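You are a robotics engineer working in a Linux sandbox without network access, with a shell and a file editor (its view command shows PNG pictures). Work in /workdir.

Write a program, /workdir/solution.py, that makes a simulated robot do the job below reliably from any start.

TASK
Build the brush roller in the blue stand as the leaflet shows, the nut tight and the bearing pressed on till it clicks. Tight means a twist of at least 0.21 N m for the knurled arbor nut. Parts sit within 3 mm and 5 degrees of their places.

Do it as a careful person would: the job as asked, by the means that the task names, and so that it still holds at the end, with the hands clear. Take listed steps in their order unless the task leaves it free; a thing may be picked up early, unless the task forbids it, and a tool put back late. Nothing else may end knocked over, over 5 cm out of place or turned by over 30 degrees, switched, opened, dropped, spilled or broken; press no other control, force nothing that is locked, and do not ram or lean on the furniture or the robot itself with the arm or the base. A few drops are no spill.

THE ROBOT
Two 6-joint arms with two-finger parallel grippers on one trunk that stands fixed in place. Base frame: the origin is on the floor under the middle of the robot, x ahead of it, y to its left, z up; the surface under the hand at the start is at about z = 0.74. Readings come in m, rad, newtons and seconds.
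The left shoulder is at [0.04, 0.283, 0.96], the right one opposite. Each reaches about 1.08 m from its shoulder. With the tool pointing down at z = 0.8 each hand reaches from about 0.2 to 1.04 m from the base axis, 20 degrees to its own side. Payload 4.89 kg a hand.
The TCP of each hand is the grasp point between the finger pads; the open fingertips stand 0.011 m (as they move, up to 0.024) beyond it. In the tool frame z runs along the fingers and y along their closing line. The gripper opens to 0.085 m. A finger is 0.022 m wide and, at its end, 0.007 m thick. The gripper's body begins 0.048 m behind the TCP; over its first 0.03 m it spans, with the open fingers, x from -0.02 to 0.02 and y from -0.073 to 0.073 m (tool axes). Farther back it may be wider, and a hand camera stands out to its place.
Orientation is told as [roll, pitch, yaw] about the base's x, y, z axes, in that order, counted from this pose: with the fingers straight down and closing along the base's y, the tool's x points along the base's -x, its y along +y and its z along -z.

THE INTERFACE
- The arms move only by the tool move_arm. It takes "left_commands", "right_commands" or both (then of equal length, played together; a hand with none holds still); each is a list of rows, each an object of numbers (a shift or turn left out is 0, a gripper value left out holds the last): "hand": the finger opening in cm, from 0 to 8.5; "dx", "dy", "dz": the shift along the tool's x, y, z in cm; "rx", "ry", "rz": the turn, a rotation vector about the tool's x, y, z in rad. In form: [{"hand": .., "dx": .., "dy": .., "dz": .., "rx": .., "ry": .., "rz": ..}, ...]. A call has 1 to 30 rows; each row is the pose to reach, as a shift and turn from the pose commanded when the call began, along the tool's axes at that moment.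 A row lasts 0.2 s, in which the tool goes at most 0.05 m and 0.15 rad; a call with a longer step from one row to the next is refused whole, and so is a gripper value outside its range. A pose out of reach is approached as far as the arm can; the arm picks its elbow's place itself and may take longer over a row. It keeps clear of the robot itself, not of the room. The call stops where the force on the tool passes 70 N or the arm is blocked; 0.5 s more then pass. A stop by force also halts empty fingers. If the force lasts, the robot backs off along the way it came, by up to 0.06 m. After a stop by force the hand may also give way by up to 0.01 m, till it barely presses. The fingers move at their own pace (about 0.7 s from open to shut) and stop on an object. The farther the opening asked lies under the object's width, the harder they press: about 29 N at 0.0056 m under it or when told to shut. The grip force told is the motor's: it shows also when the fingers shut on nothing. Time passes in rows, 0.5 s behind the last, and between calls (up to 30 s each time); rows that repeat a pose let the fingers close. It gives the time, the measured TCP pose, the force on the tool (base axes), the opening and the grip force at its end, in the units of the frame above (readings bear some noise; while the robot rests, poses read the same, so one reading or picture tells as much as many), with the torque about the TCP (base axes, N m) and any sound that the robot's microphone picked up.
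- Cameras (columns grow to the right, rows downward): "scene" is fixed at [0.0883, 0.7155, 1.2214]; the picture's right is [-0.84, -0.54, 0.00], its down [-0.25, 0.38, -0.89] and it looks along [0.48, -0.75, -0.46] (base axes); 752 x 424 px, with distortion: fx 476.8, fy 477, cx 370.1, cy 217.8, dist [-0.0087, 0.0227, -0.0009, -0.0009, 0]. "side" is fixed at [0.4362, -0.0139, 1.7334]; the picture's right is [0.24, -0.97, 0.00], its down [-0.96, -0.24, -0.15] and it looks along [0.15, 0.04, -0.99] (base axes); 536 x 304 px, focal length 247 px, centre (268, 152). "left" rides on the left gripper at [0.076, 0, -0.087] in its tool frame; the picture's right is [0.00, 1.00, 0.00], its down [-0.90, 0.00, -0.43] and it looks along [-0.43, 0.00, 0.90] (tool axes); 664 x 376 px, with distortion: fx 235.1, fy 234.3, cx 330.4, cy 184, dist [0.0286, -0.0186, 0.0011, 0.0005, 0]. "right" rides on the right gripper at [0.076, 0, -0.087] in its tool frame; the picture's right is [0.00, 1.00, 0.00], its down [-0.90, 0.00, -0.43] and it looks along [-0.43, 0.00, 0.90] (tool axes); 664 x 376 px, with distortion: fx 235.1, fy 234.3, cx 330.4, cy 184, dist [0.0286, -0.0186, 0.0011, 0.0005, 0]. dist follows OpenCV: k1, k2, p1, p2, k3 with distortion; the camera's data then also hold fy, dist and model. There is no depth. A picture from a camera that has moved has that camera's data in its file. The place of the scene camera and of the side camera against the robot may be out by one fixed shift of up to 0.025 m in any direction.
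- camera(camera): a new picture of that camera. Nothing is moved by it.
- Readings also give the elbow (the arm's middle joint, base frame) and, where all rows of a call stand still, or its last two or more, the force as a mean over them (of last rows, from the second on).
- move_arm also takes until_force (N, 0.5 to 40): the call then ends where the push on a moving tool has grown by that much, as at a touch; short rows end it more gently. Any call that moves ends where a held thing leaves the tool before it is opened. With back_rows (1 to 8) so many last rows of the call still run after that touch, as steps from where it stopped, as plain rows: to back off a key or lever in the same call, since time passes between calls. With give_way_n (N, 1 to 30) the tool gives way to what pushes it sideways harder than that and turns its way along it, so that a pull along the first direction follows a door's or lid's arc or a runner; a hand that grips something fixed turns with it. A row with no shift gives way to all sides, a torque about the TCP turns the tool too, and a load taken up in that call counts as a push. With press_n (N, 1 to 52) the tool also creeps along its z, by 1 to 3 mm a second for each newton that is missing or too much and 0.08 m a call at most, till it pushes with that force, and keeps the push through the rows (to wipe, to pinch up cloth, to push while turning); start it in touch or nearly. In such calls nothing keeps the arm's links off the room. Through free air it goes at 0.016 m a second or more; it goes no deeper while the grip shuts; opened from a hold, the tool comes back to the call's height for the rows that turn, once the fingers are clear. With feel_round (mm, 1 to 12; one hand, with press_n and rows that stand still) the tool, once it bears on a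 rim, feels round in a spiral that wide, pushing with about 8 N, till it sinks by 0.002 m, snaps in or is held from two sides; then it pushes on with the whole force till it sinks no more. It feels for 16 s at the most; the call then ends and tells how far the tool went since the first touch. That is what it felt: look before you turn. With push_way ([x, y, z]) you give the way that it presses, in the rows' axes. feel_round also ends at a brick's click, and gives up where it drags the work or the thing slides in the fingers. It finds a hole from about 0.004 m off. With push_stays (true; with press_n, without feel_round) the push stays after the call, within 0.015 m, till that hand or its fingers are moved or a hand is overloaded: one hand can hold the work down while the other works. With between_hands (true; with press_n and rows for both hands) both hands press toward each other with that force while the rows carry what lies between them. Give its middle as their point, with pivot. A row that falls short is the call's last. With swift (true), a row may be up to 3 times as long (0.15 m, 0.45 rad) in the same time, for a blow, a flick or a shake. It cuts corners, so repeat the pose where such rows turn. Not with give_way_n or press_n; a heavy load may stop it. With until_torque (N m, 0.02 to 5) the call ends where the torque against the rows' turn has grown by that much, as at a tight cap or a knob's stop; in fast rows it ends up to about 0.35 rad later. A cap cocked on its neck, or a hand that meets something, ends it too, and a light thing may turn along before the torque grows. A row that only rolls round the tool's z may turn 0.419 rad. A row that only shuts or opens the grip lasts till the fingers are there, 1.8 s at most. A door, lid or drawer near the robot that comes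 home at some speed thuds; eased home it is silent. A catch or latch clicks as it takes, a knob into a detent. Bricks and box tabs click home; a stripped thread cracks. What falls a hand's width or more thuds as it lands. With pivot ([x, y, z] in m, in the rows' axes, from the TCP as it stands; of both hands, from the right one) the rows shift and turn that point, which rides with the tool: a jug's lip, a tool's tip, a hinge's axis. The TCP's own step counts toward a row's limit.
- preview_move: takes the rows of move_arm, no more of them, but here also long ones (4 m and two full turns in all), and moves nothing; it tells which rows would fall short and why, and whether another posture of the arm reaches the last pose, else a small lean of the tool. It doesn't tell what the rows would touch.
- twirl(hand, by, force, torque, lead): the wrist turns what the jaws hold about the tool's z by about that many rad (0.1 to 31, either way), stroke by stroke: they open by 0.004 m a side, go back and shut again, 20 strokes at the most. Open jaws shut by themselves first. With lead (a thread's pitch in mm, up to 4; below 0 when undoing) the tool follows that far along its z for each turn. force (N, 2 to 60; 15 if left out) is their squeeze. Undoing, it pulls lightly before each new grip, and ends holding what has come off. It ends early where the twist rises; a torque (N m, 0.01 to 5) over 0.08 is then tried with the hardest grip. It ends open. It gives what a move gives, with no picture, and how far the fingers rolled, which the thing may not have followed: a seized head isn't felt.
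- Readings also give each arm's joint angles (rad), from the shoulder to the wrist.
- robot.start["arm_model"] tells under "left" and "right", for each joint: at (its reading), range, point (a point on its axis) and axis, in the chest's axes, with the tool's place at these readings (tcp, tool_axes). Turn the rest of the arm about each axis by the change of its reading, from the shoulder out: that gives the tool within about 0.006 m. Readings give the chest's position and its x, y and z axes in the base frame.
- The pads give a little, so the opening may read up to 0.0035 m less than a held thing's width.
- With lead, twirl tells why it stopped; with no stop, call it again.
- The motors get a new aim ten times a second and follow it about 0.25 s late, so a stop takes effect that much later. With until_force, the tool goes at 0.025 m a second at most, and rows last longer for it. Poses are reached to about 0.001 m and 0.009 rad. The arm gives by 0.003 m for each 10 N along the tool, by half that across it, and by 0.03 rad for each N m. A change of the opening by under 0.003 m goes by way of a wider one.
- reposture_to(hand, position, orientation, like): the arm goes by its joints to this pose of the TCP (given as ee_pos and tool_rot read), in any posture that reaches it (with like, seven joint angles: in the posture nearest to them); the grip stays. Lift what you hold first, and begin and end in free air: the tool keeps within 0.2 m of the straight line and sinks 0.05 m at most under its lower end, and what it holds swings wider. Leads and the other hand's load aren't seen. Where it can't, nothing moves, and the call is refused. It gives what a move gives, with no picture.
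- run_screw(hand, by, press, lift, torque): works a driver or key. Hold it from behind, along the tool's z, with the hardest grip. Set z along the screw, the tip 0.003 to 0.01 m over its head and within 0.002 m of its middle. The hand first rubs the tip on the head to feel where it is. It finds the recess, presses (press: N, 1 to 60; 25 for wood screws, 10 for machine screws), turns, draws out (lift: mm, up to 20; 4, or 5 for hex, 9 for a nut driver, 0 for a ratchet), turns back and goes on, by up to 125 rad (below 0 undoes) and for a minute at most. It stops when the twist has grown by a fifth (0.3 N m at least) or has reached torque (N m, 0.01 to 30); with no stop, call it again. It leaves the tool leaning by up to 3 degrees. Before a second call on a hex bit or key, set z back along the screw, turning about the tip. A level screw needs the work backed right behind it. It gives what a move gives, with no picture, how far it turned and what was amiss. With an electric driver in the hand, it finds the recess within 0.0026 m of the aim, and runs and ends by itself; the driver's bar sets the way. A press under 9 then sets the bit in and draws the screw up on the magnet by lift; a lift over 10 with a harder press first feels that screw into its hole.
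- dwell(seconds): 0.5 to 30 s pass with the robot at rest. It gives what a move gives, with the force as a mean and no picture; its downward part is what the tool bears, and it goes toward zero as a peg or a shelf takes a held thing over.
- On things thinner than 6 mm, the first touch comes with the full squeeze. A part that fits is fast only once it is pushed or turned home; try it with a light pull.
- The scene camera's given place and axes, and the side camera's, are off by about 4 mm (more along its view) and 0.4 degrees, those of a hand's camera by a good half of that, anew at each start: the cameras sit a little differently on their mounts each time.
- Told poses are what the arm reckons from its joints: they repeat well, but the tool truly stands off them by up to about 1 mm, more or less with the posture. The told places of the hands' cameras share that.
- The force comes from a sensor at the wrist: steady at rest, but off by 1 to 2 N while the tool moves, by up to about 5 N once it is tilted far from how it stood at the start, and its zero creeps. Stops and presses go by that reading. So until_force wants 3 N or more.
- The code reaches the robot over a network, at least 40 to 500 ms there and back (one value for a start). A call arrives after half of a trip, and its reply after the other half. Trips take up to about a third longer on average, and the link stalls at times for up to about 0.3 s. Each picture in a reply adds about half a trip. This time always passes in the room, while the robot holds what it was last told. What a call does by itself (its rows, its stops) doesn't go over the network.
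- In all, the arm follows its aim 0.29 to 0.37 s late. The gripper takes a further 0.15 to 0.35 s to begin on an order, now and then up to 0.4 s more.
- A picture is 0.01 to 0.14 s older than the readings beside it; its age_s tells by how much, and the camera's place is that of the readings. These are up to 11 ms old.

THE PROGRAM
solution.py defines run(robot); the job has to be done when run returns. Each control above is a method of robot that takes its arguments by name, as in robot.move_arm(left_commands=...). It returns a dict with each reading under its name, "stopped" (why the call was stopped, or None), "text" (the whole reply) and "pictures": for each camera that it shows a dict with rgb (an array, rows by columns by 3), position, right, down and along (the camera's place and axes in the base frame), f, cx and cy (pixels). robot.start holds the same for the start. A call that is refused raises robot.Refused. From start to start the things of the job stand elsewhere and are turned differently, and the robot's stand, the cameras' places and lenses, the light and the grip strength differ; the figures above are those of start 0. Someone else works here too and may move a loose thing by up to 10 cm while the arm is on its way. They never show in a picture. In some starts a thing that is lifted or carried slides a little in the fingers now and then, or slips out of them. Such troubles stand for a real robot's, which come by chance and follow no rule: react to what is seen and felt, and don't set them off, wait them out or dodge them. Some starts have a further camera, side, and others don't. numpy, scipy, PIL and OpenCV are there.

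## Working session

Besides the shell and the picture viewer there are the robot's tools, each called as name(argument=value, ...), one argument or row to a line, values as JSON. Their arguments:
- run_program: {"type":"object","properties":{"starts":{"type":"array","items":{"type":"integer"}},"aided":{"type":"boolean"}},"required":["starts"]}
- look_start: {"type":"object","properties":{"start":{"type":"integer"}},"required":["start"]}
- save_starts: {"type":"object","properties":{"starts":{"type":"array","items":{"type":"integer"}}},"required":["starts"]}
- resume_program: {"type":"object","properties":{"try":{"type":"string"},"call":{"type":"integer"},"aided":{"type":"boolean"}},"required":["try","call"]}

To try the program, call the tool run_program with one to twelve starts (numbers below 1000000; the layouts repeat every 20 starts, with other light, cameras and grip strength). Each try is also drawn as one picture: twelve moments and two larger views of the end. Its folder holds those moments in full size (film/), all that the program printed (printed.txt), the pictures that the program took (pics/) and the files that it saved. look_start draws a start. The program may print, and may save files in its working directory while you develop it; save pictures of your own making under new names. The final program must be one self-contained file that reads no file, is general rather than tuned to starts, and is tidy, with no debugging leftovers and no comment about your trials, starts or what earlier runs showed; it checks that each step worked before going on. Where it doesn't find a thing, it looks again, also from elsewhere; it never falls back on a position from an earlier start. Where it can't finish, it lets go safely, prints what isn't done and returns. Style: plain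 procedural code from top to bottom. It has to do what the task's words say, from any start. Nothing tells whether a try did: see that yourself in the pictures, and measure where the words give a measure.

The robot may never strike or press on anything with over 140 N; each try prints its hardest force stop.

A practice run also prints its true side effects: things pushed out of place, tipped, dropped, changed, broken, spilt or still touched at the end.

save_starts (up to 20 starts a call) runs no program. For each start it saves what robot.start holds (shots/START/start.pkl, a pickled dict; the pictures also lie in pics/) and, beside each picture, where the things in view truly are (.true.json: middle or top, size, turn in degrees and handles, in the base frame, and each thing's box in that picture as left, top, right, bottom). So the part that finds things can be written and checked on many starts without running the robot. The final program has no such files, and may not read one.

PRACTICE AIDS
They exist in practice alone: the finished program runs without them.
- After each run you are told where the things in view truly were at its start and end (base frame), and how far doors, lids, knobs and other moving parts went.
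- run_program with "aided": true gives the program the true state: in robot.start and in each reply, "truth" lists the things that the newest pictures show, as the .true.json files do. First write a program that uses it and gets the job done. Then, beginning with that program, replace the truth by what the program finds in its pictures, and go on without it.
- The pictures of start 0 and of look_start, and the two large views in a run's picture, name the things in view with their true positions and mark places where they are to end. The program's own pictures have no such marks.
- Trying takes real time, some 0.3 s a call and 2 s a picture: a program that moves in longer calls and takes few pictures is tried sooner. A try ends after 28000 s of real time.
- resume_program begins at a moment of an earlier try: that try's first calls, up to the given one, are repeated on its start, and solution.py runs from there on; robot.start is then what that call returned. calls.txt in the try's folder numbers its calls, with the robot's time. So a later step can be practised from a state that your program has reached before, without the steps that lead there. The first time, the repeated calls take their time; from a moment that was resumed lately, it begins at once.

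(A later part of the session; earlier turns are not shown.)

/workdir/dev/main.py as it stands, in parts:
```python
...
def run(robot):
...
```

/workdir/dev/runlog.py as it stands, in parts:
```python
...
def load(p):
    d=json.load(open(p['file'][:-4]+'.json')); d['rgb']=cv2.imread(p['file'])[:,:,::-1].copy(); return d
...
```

View /workdir/runs/036_start166/film.png

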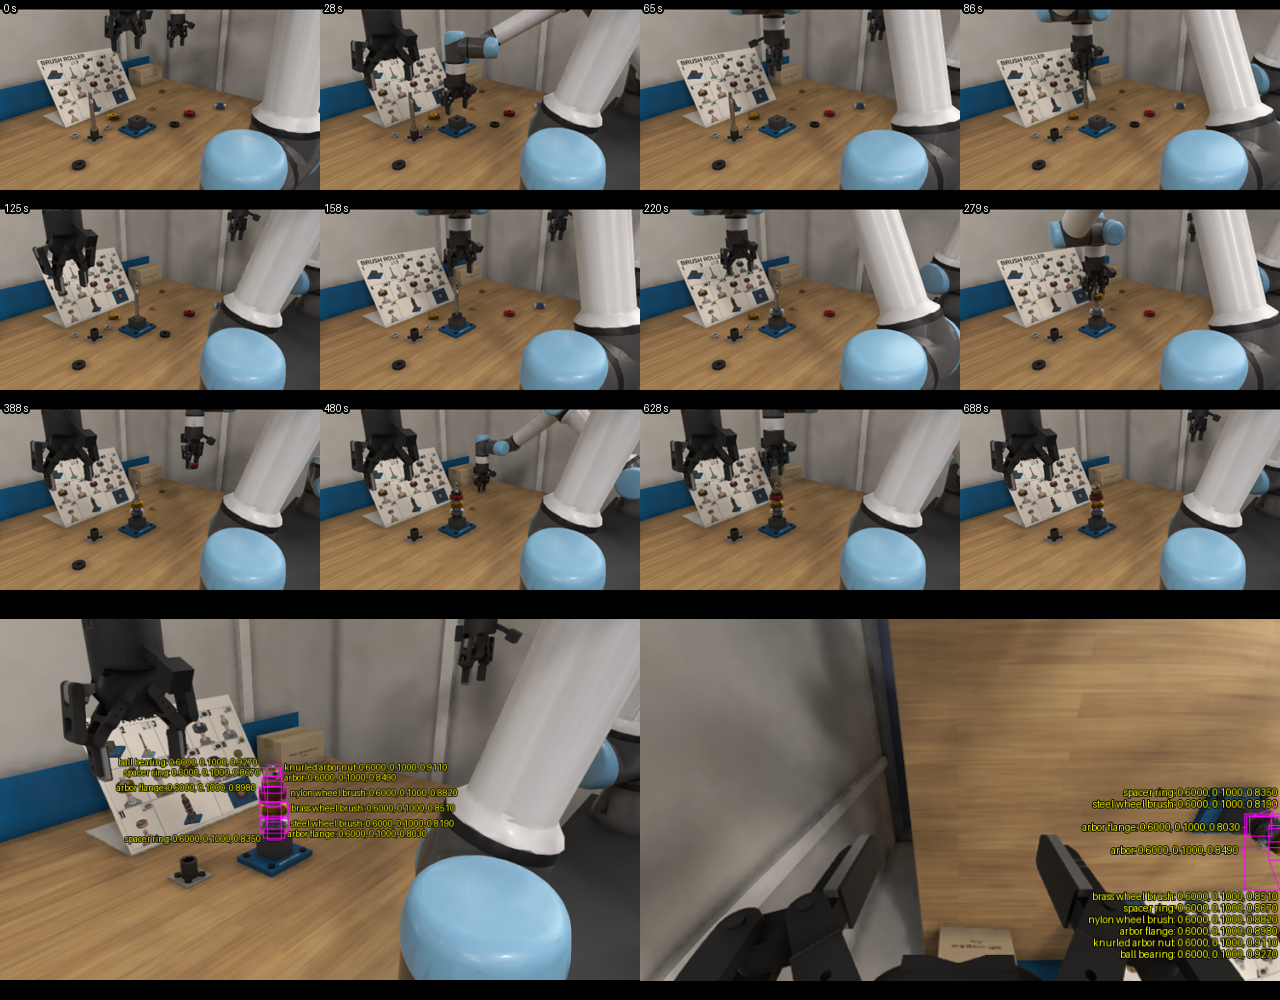

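run_program(
  starts=[172,173,174,175,176,177,178,179,193,199,212,215],
)

```text
start 172: the program ran to its end; ended at 782 s after 369 calls; force stops 0; side effects: none; picture: runs/037_start172/film.png
truly, at the start (base frame, m): arbor middle [0.72, 0.11, 0.839], turned -78.0 degrees; arbor flange middle [0.565, 0.184, 0.745], turned 164.0 degrees; steel wheel brush middle [0.696, -0.313, 0.75], turned -97.0 degrees; spacer ring middle [0.841, 0.041, 0.745], turned 70.0 degrees; brass wheel brush middle [0.796, -0.141, 0.75], turned -98.0 degrees; spacer ring middle [0.715, 0.295, 0.745], turned -86.0 degrees; nylon wheel brush middle [0.501, -0.381, 0.75], turned 74.0 degrees; arbor flange middle [0.797, 0.183, 0.745], turned 131.0 degrees; knurled arbor nut middle [0.86, -0.335, 0.747], turned 75.0 degrees; ball bearing middle [0.504, -0.125, 0.745], turned 169.0 degrees
truly, at the end (base frame, m): arbor middle [0.65, -0.05, 0.849], turned -89.0 degrees; arbor flange middle [0.65, -0.05, 0.803], turned 170.0 degrees; steel wheel brush middle [0.65, -0.05, 0.819], turned -100.0 degrees; spacer ring middle [0.65, -0.05, 0.835], turned 81.0 degrees; brass wheel brush middle [0.65, -0.05, 0.851], turned -106.0 degrees; spacer ring middle [0.65, -0.05, 0.867], turned -98.0 degrees; nylon wheel brush middle [0.65, -0.05, 0.882], turned 69.0 degrees; arbor flange middle [0.65, -0.05, 0.898], turned 124.0 degrees; knurled arbor nut middle [0.65, -0.05, 0.911], turned 42.0 degrees; ball bearing middle [0.65, -0.05, 0.927], turned 163.0 degrees
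The brush roller is built.

start 173: the program ran to its end; ended at 1099 s after 457 calls; force stops 0; side effects: none; picture: runs/037_start173/film.png
truly, at the start (base frame, m): arbor middle [0.72, 0.26, 0.839], turned -78.0 degrees; arbor flange middle [0.501, 0.236, 0.745], turned -13.0 degrees; steel wheel brush middle [0.839, -0.059, 0.75], turned 136.0 degrees; spacer ring middle [0.571, 0.088, 0.745], turned -179.0 degrees; brass wheel brush middle [0.728, -0.057, 0.75], turned -156.0 degrees; spacer ring middle [0.674, 0.499, 0.745], turned 168.0 degrees; nylon wheel brush middle [0.699, -0.223, 0.75], turned 144.0 degrees; arbor flange middle [0.605, 0.319, 0.745], turned -55.0 degrees; knurled arbor nut middle [0.808, 0.091, 0.747], turned -57.0 degrees; ball bearing middle [0.613, 0.003, 0.745], turned -101.0 degrees
truly, at the end (base frame, m): arbor middle [0.65, 0.1, 0.849], turned -89.0 degrees; arbor flange middle [0.65, 0.1, 0.898], turned -26.0 degrees; steel wheel brush middle [0.65, 0.1, 0.819], turned 136.0 degrees; spacer ring middle [0.65, 0.1, 0.867], turned 136.0 degrees; brass wheel brush middle [0.65, 0.1, 0.851], turned -164.0 degrees; spacer ring middle [0.65, 0.1, 0.835], turned 143.0 degrees; nylon wheel brush middle [0.65, 0.1, 0.882], turned 132.0 degrees; arbor flange middle [0.65, 0.1, 0.803], turned -50.0 degrees; knurled arbor nut middle [0.65, 0.1, 0.911], turned -80.0 degrees; ball bearing middle [0.65, 0.1, 0.927], turned -172.0 degrees
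The brush roller is built.

start 174: the program ran to its end; ended at 665 s after 360 calls; force stops 0; side effects: none; picture: runs/037_start174/film.png
truly, at the start (base frame, m): arbor middle [0.72, 0.26, 0.839], turned -78.0 degrees; arbor flange middle [0.541, 0.128, 0.745], turned -121.0 degrees; steel wheel brush middle [0.805, 0.134, 0.75], turned 41.0 degrees; spacer ring middle [0.572, 0.222, 0.745], turned -76.0 degrees; brass wheel brush middle [0.547, -0.01, 0.75], turned 78.0 degrees; spacer ring middle [0.733, 0.184, 0.745], turned -17.0 degrees; nylon wheel brush middle [0.592, -0.209, 0.75], turned -92.0 degrees; arbor flange middle [0.628, 0.429, 0.745], turned -35.0 degrees; knurled arbor nut middle [0.769, -0.309, 0.747], turned 35.0 degrees; ball bearing middle [0.83, -0.079, 0.745], turned 55.0 degrees
truly, at the end (base frame, m): arbor middle [0.65, 0.1, 0.849], turned -90.0 degrees; arbor flange middle [0.65, 0.1, 0.803], turned -127.0 degrees; steel wheel brush middle [0.65, 0.1, 0.819], turned 28.0 degrees; spacer ring middle [0.65, 0.1, 0.867], turned -88.0 degrees; brass wheel brush middle [0.65, 0.1, 0.851], turned 67.0 degrees; spacer ring middle [0.65, 0.1, 0.835], turned 11.0 degrees; nylon wheel brush middle [0.65, 0.1, 0.882], turned -110.0 degrees; arbor flange middle [0.65, 0.1, 0.898], turned -55.0 degrees; knurled arbor nut middle [0.65, 0.1, 0.911], turned 4.0 degrees; ball bearing middle [0.65, 0.1, 0.927], turned 58.0 degrees
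The brush roller is built.

start 175: the program ran to its end; ended at 565 s after 316 calls; force stops 0; side effects: none; picture: runs/037_start175/film.png
truly, at the start (base frame, m): arbor middle [0.67, 0.21, 0.839], turned -78.0 degrees; arbor flange middle [0.567, 0.189, 0.745], turned 102.0 degrees; steel wheel brush middle [0.474, 0.032, 0.75], turned 145.0 degrees; spacer ring middle [0.629, 0.155, 0.745], turned -176.0 degrees; brass wheel brush middle [0.612, -0.154, 0.75], turned -17.0 degrees; spacer ring middle [0.441, 0.104, 0.745], turned -101.0 degrees; nylon wheel brush middle [0.528, -0.223, 0.75], turned -169.0 degrees; arbor flange middle [0.784, 0.022, 0.745], turned 91.0 degrees; knurled arbor nut middle [0.726, -0.322, 0.747], turned 129.0 degrees; ball bearing middle [0.513, -0.062, 0.745], turned -159.0 degrees
truly, at the end (base frame, m): arbor middle [0.6, 0.05, 0.849], turned -89.0 degrees; arbor flange middle [0.6, 0.05, 0.803], turned 108.0 degrees; steel wheel brush middle [0.6, 0.05, 0.819], turned 140.0 degrees; spacer ring middle [0.6, 0.05, 0.835], turned -70.0 degrees; brass wheel brush middle [0.6, 0.05, 0.851], turned -24.0 degrees; spacer ring middle [0.6, 0.05, 0.867], turned -114.0 degrees; nylon wheel brush middle [0.6, 0.05, 0.882], turned 179.0 degrees; arbor flange middle [0.6, 0.05, 0.898], turned 82.0 degrees; knurled arbor nut middle [0.6, 0.05, 0.911], turned 94.0 degrees; ball bearing middle [0.6, 0.05, 0.927], turned -161.0 degrees
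The brush roller is built.

start 176: the program ran to its end; ended at 639 s after 375 calls; force stops 0; side effects: none; picture: runs/037_start176/film.png
truly, at the start (base frame, m): arbor middle [0.72, 0.16, 0.839], turned -78.0 degrees; arbor flange middle [0.801, 0.1, 0.745], turned 90.0 degrees; steel wheel brush middle [0.55, -0.102, 0.75], turned 153.0 degrees; spacer ring middle [0.551, 0.265, 0.745], turned -139.0 degrees; brass wheel brush middle [0.79, 0.018, 0.75], turned 142.0 degrees; spacer ring middle [0.598, 0.163, 0.745], turned 88.0 degrees; nylon wheel brush middle [0.794, -0.168, 0.75], turned 37.0 degrees; arbor flange middle [0.775, 0.271, 0.745], turned -76.0 degrees; knurled arbor nut middle [0.713, -0.207, 0.747], turned 120.0 degrees; ball bearing middle [0.582, -0.296, 0.745], turned 91.0 degrees
truly, at the end (base frame, m): arbor middle [0.65, 0.0, 0.849], turned -92.0 degrees; arbor flange middle [0.65, 0.0, 0.803], turned 42.0 degrees; steel wheel brush middle [0.65, 0.0, 0.819], turned 140.0 degrees; spacer ring middle [0.65, 0.0, 0.867], turned -147.0 degrees; brass wheel brush middle [0.65, 0.0, 0.851], turned 167.0 degrees; spacer ring middle [0.65, 0.0, 0.835], turned 83.0 degrees; nylon wheel brush middle [0.65, 0.0, 0.882], turned 24.0 degrees; arbor flange middle [0.65, 0.0, 0.898], turned 33.0 degrees; knurled arbor nut middle [0.65, 0.0, 0.911], turned 52.0 degrees; ball bearing middle [0.65, 0.0, 0.927], turned 92.0 degrees
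The brush roller is built.

start 177: the program ran to its end; ended at 711 s after 357 calls; force stops 0; side effects: none; picture: runs/037_start177/film.png
truly, at the start (base frame, m): arbor middle [0.67, 0.21, 0.839], turned -78.0 degrees; arbor flange middle [0.752, 0.076, 0.745], turned -163.0 degrees; steel wheel brush middle [0.575, -0.164, 0.75], turned -165.0 degrees; spacer ring middle [0.497, 0.218, 0.745], turned 120.0 degrees; brass wheel brush middle [0.724, -0.211, 0.75], turned 70.0 degrees; spacer ring middle [0.548, 0.381, 0.745], turned -137.0 degrees; nylon wheel brush middle [0.742, -0.038, 0.75], turned 136.0 degrees; arbor flange middle [0.465, 0.052, 0.745], turned 65.0 degrees; knurled arbor nut middle [0.483, -0.064, 0.747], turned 10.0 degrees; ball bearing middle [0.554, -0.347, 0.745], turned 31.0 degrees
truly, at the end (base frame, m): arbor middle [0.6, 0.05, 0.849], turned -89.0 degrees; arbor flange middle [0.6, 0.05, 0.898], turned -178.0 degrees; steel wheel brush middle [0.6, 0.05, 0.819], turned -172.0 degrees; spacer ring middle [0.6, 0.051, 0.835], turned 117.0 degrees; brass wheel brush middle [0.6, 0.051, 0.851], turned 63.0 degrees; spacer ring middle [0.6, 0.051, 0.867], turned -149.0 degrees; nylon wheel brush middle [0.6, 0.05, 0.882], turned 122.0 degrees; arbor flange middle [0.6, 0.051, 0.803], turned 65.0 degrees; knurled arbor nut middle [0.6, 0.05, 0.911], turned -11.0 degrees; ball bearing middle [0.6, 0.05, 0.927], turned 24.0 degrees
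The brush roller is built.

start 178: the program ran to its end; ended at 738 s after 375 calls; force stops 0; side effects: none; picture: runs/037_start178/film.png
truly, at the start (base frame, m): arbor middle [0.67, 0.26, 0.839], turned -78.0 degrees; arbor flange middle [0.527, 0.279, 0.745], turned -109.0 degrees; steel wheel brush middle [0.755, 0.001, 0.75], turned 137.0 degrees; spacer ring middle [0.741, 0.193, 0.745], turned -169.0 degrees; brass wheel brush middle [0.375, -0.047, 0.75], turned -58.0 degrees; spacer ring middle [0.57, 0.46, 0.745], turned 171.0 degrees; nylon wheel brush middle [0.679, -0.169, 0.75], turned -173.0 degrees; arbor flange middle [0.646, 0.401, 0.745], turned 11.0 degrees; knurled arbor nut middle [0.641, -0.278, 0.747], turned 174.0 degrees; ball bearing middle [0.787, -0.141, 0.745], turned 173.0 degrees
truly, at the end (base frame, m): arbor middle [0.6, 0.1, 0.849], turned -90.0 degrees; arbor flange middle [0.6, 0.1, 0.803], turned -107.0 degrees; steel wheel brush middle [0.6, 0.1, 0.819], turned 133.0 degrees; spacer ring middle [0.6, 0.1, 0.835], turned -166.0 degrees; brass wheel brush middle [0.6, 0.1, 0.851], turned -64.0 degrees; spacer ring middle [0.599, 0.1, 0.867], turned 151.0 degrees; nylon wheel brush middle [0.599, 0.1, 0.882], turned 172.0 degrees; arbor flange middle [0.599, 0.1, 0.898], turned -4.0 degrees; knurled arbor nut middle [0.6, 0.1, 0.911], turned 122.0 degrees; ball bearing middle [0.6, 0.1, 0.927], turned 173.0 degrees
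The brush roller is built.

start 179: the program ran to its end; ended at 567 s after 318 calls; force stops 0; side effects: none; picture: runs/037_start179/film.png
truly, at the start (base frame, m): arbor middle [0.67, 0.31, 0.839], turned -78.0 degrees; arbor flange middle [0.499, 0.48, 0.745], turned -168.0 degrees; steel wheel brush middle [0.75, -0.064, 0.75], turned 99.0 degrees; spacer ring middle [0.658, 0.399, 0.745], turned 58.0 degrees; brass wheel brush middle [0.462, -0.224, 0.75], turned 92.0 degrees; spacer ring middle [0.603, 0.52, 0.745], turned -78.0 degrees; nylon wheel brush middle [0.754, 0.155, 0.75], turned 131.0 degrees; arbor flange middle [0.512, 0.214, 0.745], turned 82.0 degrees; knurled arbor nut middle [0.556, -0.307, 0.747], turned 31.0 degrees; ball bearing middle [0.594, 0.017, 0.745], turned 38.0 degrees; leaflet middle [0.96, 0.21, 0.873], turned -97.0 degrees
truly, at the end (base frame, m): arbor middle [0.6, 0.15, 0.849], turned -89.0 degrees; arbor flange middle [0.6, 0.15, 0.898], turned -178.0 degrees; steel wheel brush middle [0.6, 0.15, 0.819], turned 101.0 degrees; spacer ring middle [0.6, 0.15, 0.867], turned 10.0 degrees; brass wheel brush middle [0.6, 0.15, 0.851], turned 85.0 degrees; spacer ring middle [0.6, 0.15, 0.835], turned -81.0 degrees; nylon wheel brush middle [0.6, 0.15, 0.882], turned 123.0 degrees; arbor flange middle [0.6, 0.15, 0.803], turned 72.0 degrees; knurled arbor nut middle [0.6, 0.15, 0.911], turned 11.0 degrees; ball bearing middle [0.6, 0.15, 0.927], turned 42.0 degrees
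The brush roller is built.

start 193: the program ran to its end; ended at 563 s after 300 calls; force stops 0; side effects: none; picture: runs/037_start193/film.png
truly, at the start (base frame, m): arbor middle [0.72, 0.26, 0.839], turned -78.0 degrees; arbor flange middle [0.501, 0.236, 0.745], turned -13.0 degrees; steel wheel brush middle [0.839, -0.059, 0.75], turned 136.0 degrees; spacer ring middle [0.571, 0.088, 0.745], turned -179.0 degrees; brass wheel brush middle [0.728, -0.056, 0.75], turned -156.0 degrees; spacer ring middle [0.673, 0.499, 0.745], turned 168.0 degrees; nylon wheel brush middle [0.699, -0.223, 0.75], turned 144.0 degrees; arbor flange middle [0.605, 0.319, 0.745], turned -55.0 degrees; knurled arbor nut middle [0.808, 0.092, 0.747], turned -57.0 degrees; ball bearing middle [0.613, 0.003, 0.745], turned -101.0 degrees; leaflet middle [1.034, 0.053, 0.873], turned -91.0 degrees
truly, at the end (base frame, m): arbor middle [0.65, 0.1, 0.849], turned -88.0 degrees; arbor flange middle [0.65, 0.1, 0.803], turned -20.0 degrees; steel wheel brush middle [0.65, 0.1, 0.819], turned 136.0 degrees; spacer ring middle [0.65, 0.1, 0.835], turned 165.0 degrees; brass wheel brush middle [0.65, 0.1, 0.851], turned -159.0 degrees; spacer ring middle [0.65, 0.1, 0.867], turned 162.0 degrees; nylon wheel brush middle [0.65, 0.1, 0.882], turned 138.0 degrees; arbor flange middle [0.65, 0.1, 0.898], turned -60.0 degrees; knurled arbor nut middle [0.65, 0.1, 0.911], turned -85.0 degrees; ball bearing middle [0.65, 0.1, 0.927], turned -172.0 degrees
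The brush roller is built.

start 199: the program ran to its end; ended at 690 s after 346 calls; force stops 0; side effects: none; picture: runs/037_start199/film.png
truly, at the start (base frame, m): arbor middle [0.67, 0.31, 0.839], turned -78.0 degrees; arbor flange middle [0.499, 0.48, 0.745], turned -168.0 degrees; steel wheel brush middle [0.75, -0.064, 0.75], turned 99.0 degrees; spacer ring middle [0.658, 0.399, 0.745], turned 58.0 degrees; brass wheel brush middle [0.462, -0.224, 0.75], turned 92.0 degrees; spacer ring middle [0.603, 0.52, 0.745], turned -78.0 degrees; nylon wheel brush middle [0.754, 0.155, 0.75], turned 131.0 degrees; arbor flange middle [0.512, 0.214, 0.745], turned 82.0 degrees; knurled arbor nut middle [0.556, -0.307, 0.747], turned 31.0 degrees; ball bearing middle [0.594, 0.017, 0.745], turned 38.0 degrees; leaflet middle [0.96, 0.21, 0.873], turned -97.0 degrees
truly, at the end (base frame, m): arbor middle [0.6, 0.15, 0.849], turned -89.0 degrees; arbor flange middle [0.6, 0.15, 0.898], turned -169.0 degrees; steel wheel brush middle [0.6, 0.15, 0.819], turned 102.0 degrees; spacer ring middle [0.6, 0.15, 0.835], turned 55.0 degrees; brass wheel brush middle [0.6, 0.15, 0.851], turned 88.0 degrees; spacer ring middle [0.6, 0.15, 0.867], turned -77.0 degrees; nylon wheel brush middle [0.6, 0.15, 0.882], turned 128.0 degrees; arbor flange middle [0.6, 0.15, 0.803], turned 72.0 degrees; knurled arbor nut middle [0.6, 0.15, 0.911], turned 24.0 degrees; ball bearing middle [0.6, 0.15, 0.927], turned 44.0 degrees
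The brush roller is built.

start 212: the program ran to its end; ended at 786 s after 373 calls; force stops 0; side effects: none; picture: runs/037_start212/film.png
truly, at the start (base frame, m): arbor middle [0.72, 0.11, 0.839], turned -78.0 degrees; arbor flange middle [0.565, 0.184, 0.745], turned 164.0 degrees; steel wheel brush middle [0.696, -0.313, 0.75], turned -97.0 degrees; spacer ring middle [0.841, 0.041, 0.745], turned 70.0 degrees; brass wheel brush middle [0.796, -0.141, 0.75], turned -98.0 degrees; spacer ring middle [0.715, 0.295, 0.745], turned -86.0 degrees; nylon wheel brush middle [0.501, -0.381, 0.75], turned 74.0 degrees; arbor flange middle [0.797, 0.183, 0.745], turned 131.0 degrees; knurled arbor nut middle [0.86, -0.335, 0.747], turned 75.0 degrees; ball bearing middle [0.504, -0.125, 0.745], turned 169.0 degrees
truly, at the end (base frame, m): arbor middle [0.65, -0.05, 0.849], turned -88.0 degrees; arbor flange middle [0.65, -0.05, 0.803], turned 173.0 degrees; steel wheel brush middle [0.65, -0.05, 0.819], turned -106.0 degrees; spacer ring middle [0.65, -0.05, 0.835], turned 82.0 degrees; brass wheel brush middle [0.65, -0.05, 0.851], turned -106.0 degrees; spacer ring middle [0.65, -0.05, 0.867], turned -89.0 degrees; nylon wheel brush middle [0.65, -0.05, 0.882], turned 69.0 degrees; arbor flange middle [0.65, -0.05, 0.898], turned 126.0 degrees; knurled arbor nut middle [0.65, -0.05, 0.911], turned 49.0 degrees; ball bearing middle [0.65, -0.05, 0.927], turned -106.0 degrees
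The brush roller is built.

start 215: the program ran to its end; ended at 586 s after 311 calls; force stops 0; side effects: none; picture: runs/037_start215/film.png
truly, at the start (base frame, m): arbor middle [0.67, 0.21, 0.839], turned -78.0 degrees; arbor flange middle [0.567, 0.189, 0.745], turned 102.0 degrees; steel wheel brush middle [0.474, 0.032, 0.75], turned 145.0 degrees; spacer ring middle [0.629, 0.155, 0.745], turned -176.0 degrees; brass wheel brush middle [0.612, -0.154, 0.75], turned -17.0 degrees; spacer ring middle [0.441, 0.104, 0.745], turned -101.0 degrees; nylon wheel brush middle [0.528, -0.223, 0.75], turned -169.0 degrees; arbor flange middle [0.784, 0.022, 0.745], turned 91.0 degrees; knurled arbor nut middle [0.726, -0.322, 0.747], turned 129.0 degrees; ball bearing middle [0.513, -0.062, 0.745], turned -159.0 degrees
truly, at the end (base frame, m): arbor middle [0.6, 0.05, 0.849], turned -90.0 degrees; arbor flange middle [0.6, 0.05, 0.803], turned 109.0 degrees; steel wheel brush middle [0.6, 0.05, 0.819], turned 144.0 degrees; spacer ring middle [0.6, 0.05, 0.835], turned -76.0 degrees; brass wheel brush middle [0.6, 0.05, 0.851], turned -3.0 degrees; spacer ring middle [0.6, 0.05, 0.867], turned -110.0 degrees; nylon wheel brush middle [0.6, 0.05, 0.882], turned -177.0 degrees; arbor flange middle [0.6, 0.05, 0.898], turned 85.0 degrees; knurled arbor nut middle [0.6, 0.05, 0.911], turned 96.0 degrees; ball bearing middle [0.6, 0.05, 0.927], turned -161.0 degrees
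The brush roller is built.
```

```bash
cd /workdir && python3 - <<'E'
import glob,json,numpy as np
tot=0
for d in sorted(glob.glob('runs/03[67]_*')):
    fs=sorted((f for f in glob.glob(d+'/pics/*.json') if not f.split('/')[-1].startswith('000')),key=lambda f:int(f.split('/')[-1].split('_')[0]))
    P=[json.load(open(f)) for f in fs]
    z=np.array([p['position'][2]-0.087 for p in P]); n=[int(f.split('/')[-1].split('_')[0]) for f in fs]
    grips=[n[i] for i in range(len(z)) if z[i]<0.775]
    arb=[n[i] for i in range(len(z)) if 0.883<z[i]<0.902]
    high=int((z>1.02).sum())
    print(d.split('_')[1],'pics',len(P),'table grips',len(grips),'arbor grips',len(arb),'high views',high, grips)
E
```

```text
start160 pics 64 table grips 9 arbor grips 1 high views 4 [89, 113, 135, 157, 179, 200, 221, 240, 324]
start161 pics 64 table grips 9 arbor grips 1 high views 4 [90, 112, 133, 155, 178, 200, 221, 241, 359]
start162 pics 64 table grips 9 arbor grips 1 high views 4 [90, 114, 137, 159, 181, 202, 223, 243, 382]
start163 pics 64 table grips 9 arbor grips 1 high views 4 [89, 113, 135, 158, 181, 203, 224, 244, 360]
start164 pics 64 table grips 9 arbor grips 1 high views 4 [92, 114, 138, 159, 181, 202, 223, 243, 382]
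start165 pics 68 table grips 10 arbor grips 1 high views 4 [89, 113, 135, 157, 179, 200, 221, 241, 378, 391]
start166 pics 90 table grips 14 arbor grips 1 high views 4 [102, 125, 139, 162, 184, 203, 221, 240, 262, 283, 300, 318, 405, 417]
start167 pics 68 table grips 10 arbor grips 1 high views 4 [89, 113, 137, 158, 171, 192, 213, 234, 253, 339]
start168 pics 64 table grips 9 arbor grips 1 high views 4 [91, 112, 135, 156, 178, 199, 220, 240, 327]
start169 pics 64 table grips 9 arbor grips 1 high views 4 [89, 112, 135, 156, 176, 198, 219, 239, 379]
start170 pics 64 table grips 9 arbor grips 1 high views 4 [91, 115, 136, 157, 178, 200, 221, 240, 326]
start171 pics 64 table grips 9 arbor grips 1 high views 4 [93, 116, 138, 160, 182, 203, 225, 245, 384]
start172 pics 85 table grips 10 arbor grips 2 high views 12 [153, 174, 195, 216, 237, 259, 279, 299, 386, 398]
start173 pics 100 table grips 10 arbor grips 2 high views 17 [129, 150, 172, 190, 211, 299, 319, 339, 357, 492]
start174 pics 67 table grips 9 arbor grips 1 high views 4 [89, 111, 145, 168, 190, 211, 232, 251, 390]
start175 pics 67 table grips 9 arbor grips 1 high views 4 [89, 111, 134, 165, 187, 208, 229, 249, 344]
start176 pics 79 table grips 12 arbor grips 1 high views 4 [90, 115, 137, 159, 180, 202, 223, 240, 261, 275, 293, 406]
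start177 pics 67 table grips 9 arbor grips 1 high views 4 [90, 114, 136, 158, 180, 201, 222, 242, 389]
start178 pics 72 table grips 11 arbor grips 1 high views 4 [90, 112, 133, 155, 177, 191, 213, 234, 253, 267, 407]
start179 pics 67 table grips 9 arbor grips 1 high views 4 [89, 113, 135, 157, 189, 209, 229, 249, 346]
start193 pics 64 table grips 9 arbor grips 1 high views 4 [89, 113, 136, 159, 180, 202, 223, 241, 330]
start199 pics 80 table grips 13 arbor grips 1 high views 4 [90, 114, 136, 158, 180, 200, 220, 233, 247, 266, 280, 363, 377]
start212 pics 78 table grips 12 arbor grips 1 high views 4 [90, 113, 128, 150, 172, 193, 214, 235, 255, 341, 354, 406]
start215 pics 68 table grips 10 arbor grips 1 high views 4 [90, 112, 135, 158, 173, 194, 215, 237, 256, 340]
```

View /workdir/runs/037_start173/film.png

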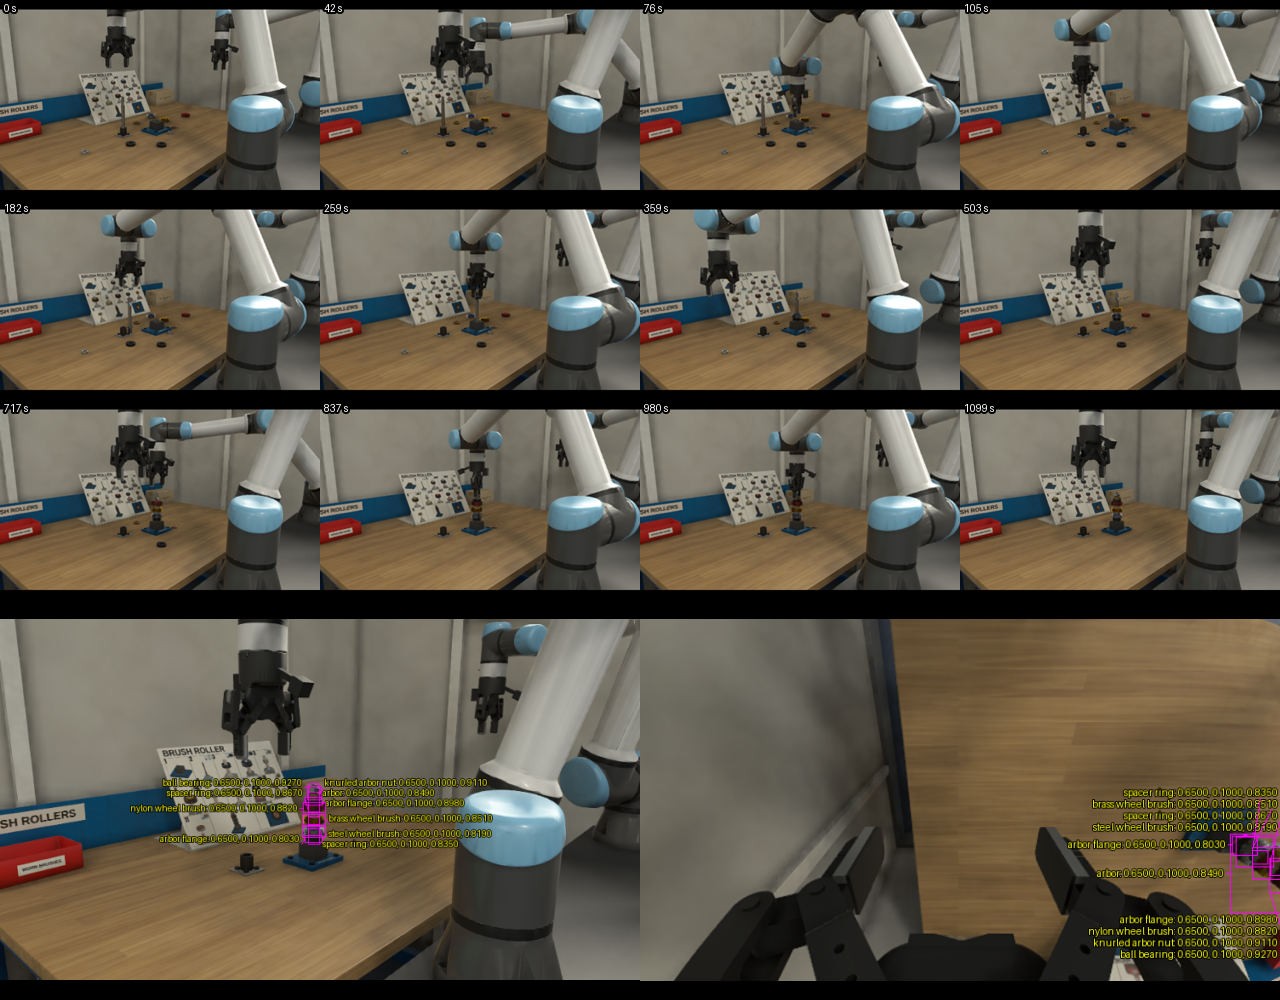

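```bash
cd /workdir && python3 - <<'E'
import glob,json,numpy as np,cv2
tiles=[]
for d in sorted(glob.glob('runs/03[67]_*')):
    fs=sorted((f for f in glob.glob(d+'/pics/*.json') if not f.split('/')[-1].startswith('000')),key=lambda f:int(f.split('/')[-1].split('_')[0]))
    P=[json.load(open(f)) for f in fs]
    z=np.array([p['position'][2]-0.087 for p in P]); n=[int(f.split('/')[-1].split('_')[0]) for f in fs]
    G=[i for i in range(len(z)) if z[i]<0.775]
    if len(G)==9: continue
    def tool(p): 
        r,dn,al=(np.array(p[k]) for k in('right','down','along')); x=-0.9*dn-0.43*al
        return np.array(p['position'])-0.076*x/np.linalg.norm(x)
    stand=tool(P[-1])[:2]+[0.03,0]
    for i in G:
        t=tool(P[i+1])
        normal=np.hypot(*(t[:2]-stand-[0.045,0]))<0.006 and abs(z[i+1]-0.99)<0.004
        if not normal:
            a,b=(cv2.resize(cv2.imread(fs[k][:-5]+'.png'),(240,136),interpolation=cv2.INTER_AREA) for k in (i,i+1))
            im=np.hstack([a,b]); cv2.putText(im,f'{d[-3:]} #{n[i]} moved {np.hypot(*(t-tool(P[i]))[:2])*100:.0f}cm',(3,14),0,0.5,(0,255,255),1); tiles.append(im)
print(len(tiles))
while len(tiles)%3: tiles.append(np.zeros_like(tiles[0]))
cv2.imwrite('/tmp/m.png',np.vstack([np.hstack(tiles[r:r+3]) for r in range(0,len(tiles),3)]))
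E
```

```text
15
```

View /tmp/m.png

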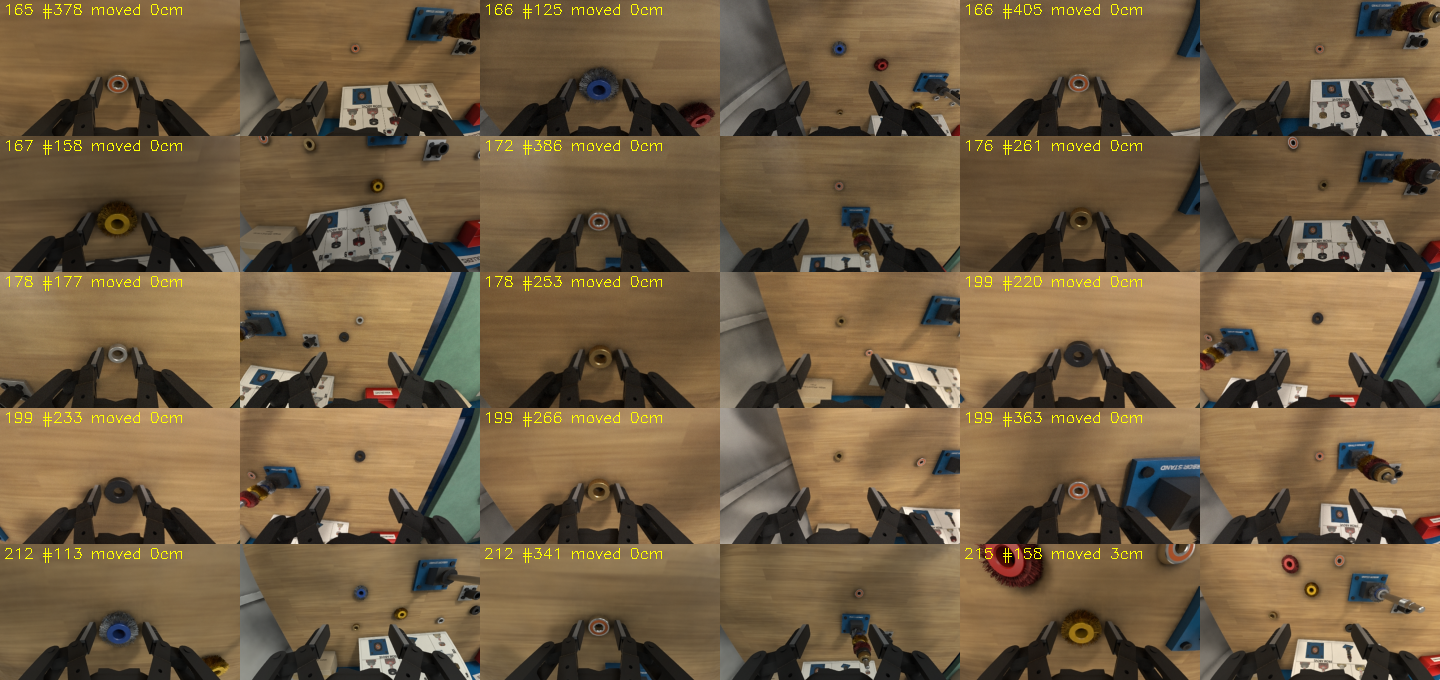

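```bash
cd /workdir && python3 - <<'E'
import glob,json,numpy as np,cv2
def seq(run,a,b):
    fs=sorted((f for f in glob.glob(f'runs/{run}/pics/*.png') if a<=int(f.split('/')[-1].split('_')[0])<=b),key=lambda f:int(f.split('/')[-1].split('_')[0]))
    out=[]
    for f in fs:
        p=json.load(open(f[:-4]+'.json'))
        im=cv2.resize(cv2.imread(f),(236,134),interpolation=cv2.INTER_AREA)
        cv2.putText(im,f"{run[-3:]} {f.split('/')[-1][:5]} z{p['position'][2]-0.087:.3f}",(3,14),0,0.45,(0,255,255),1); out.append(im)
    while len(out)%8: out.append(np.zeros_like(out[0]))
    return [np.hstack(out[i:i+8]) for i in range(0,len(out),8)]
rows=seq('036_start166',184,330)+seq('037_start176',90,300)
cv2.imwrite('/tmp/m.png',np.vstack(rows)); print(len(rows))
rows=seq('037_start173',44,125)+seq('037_start173',172,300)+seq('037_start212',341,420)+seq('037_start172',44,125)
cv2.imwrite('/tmp/m2.png',np.vstack(rows)); print(len(rows))
E
```

```text
12
13
```

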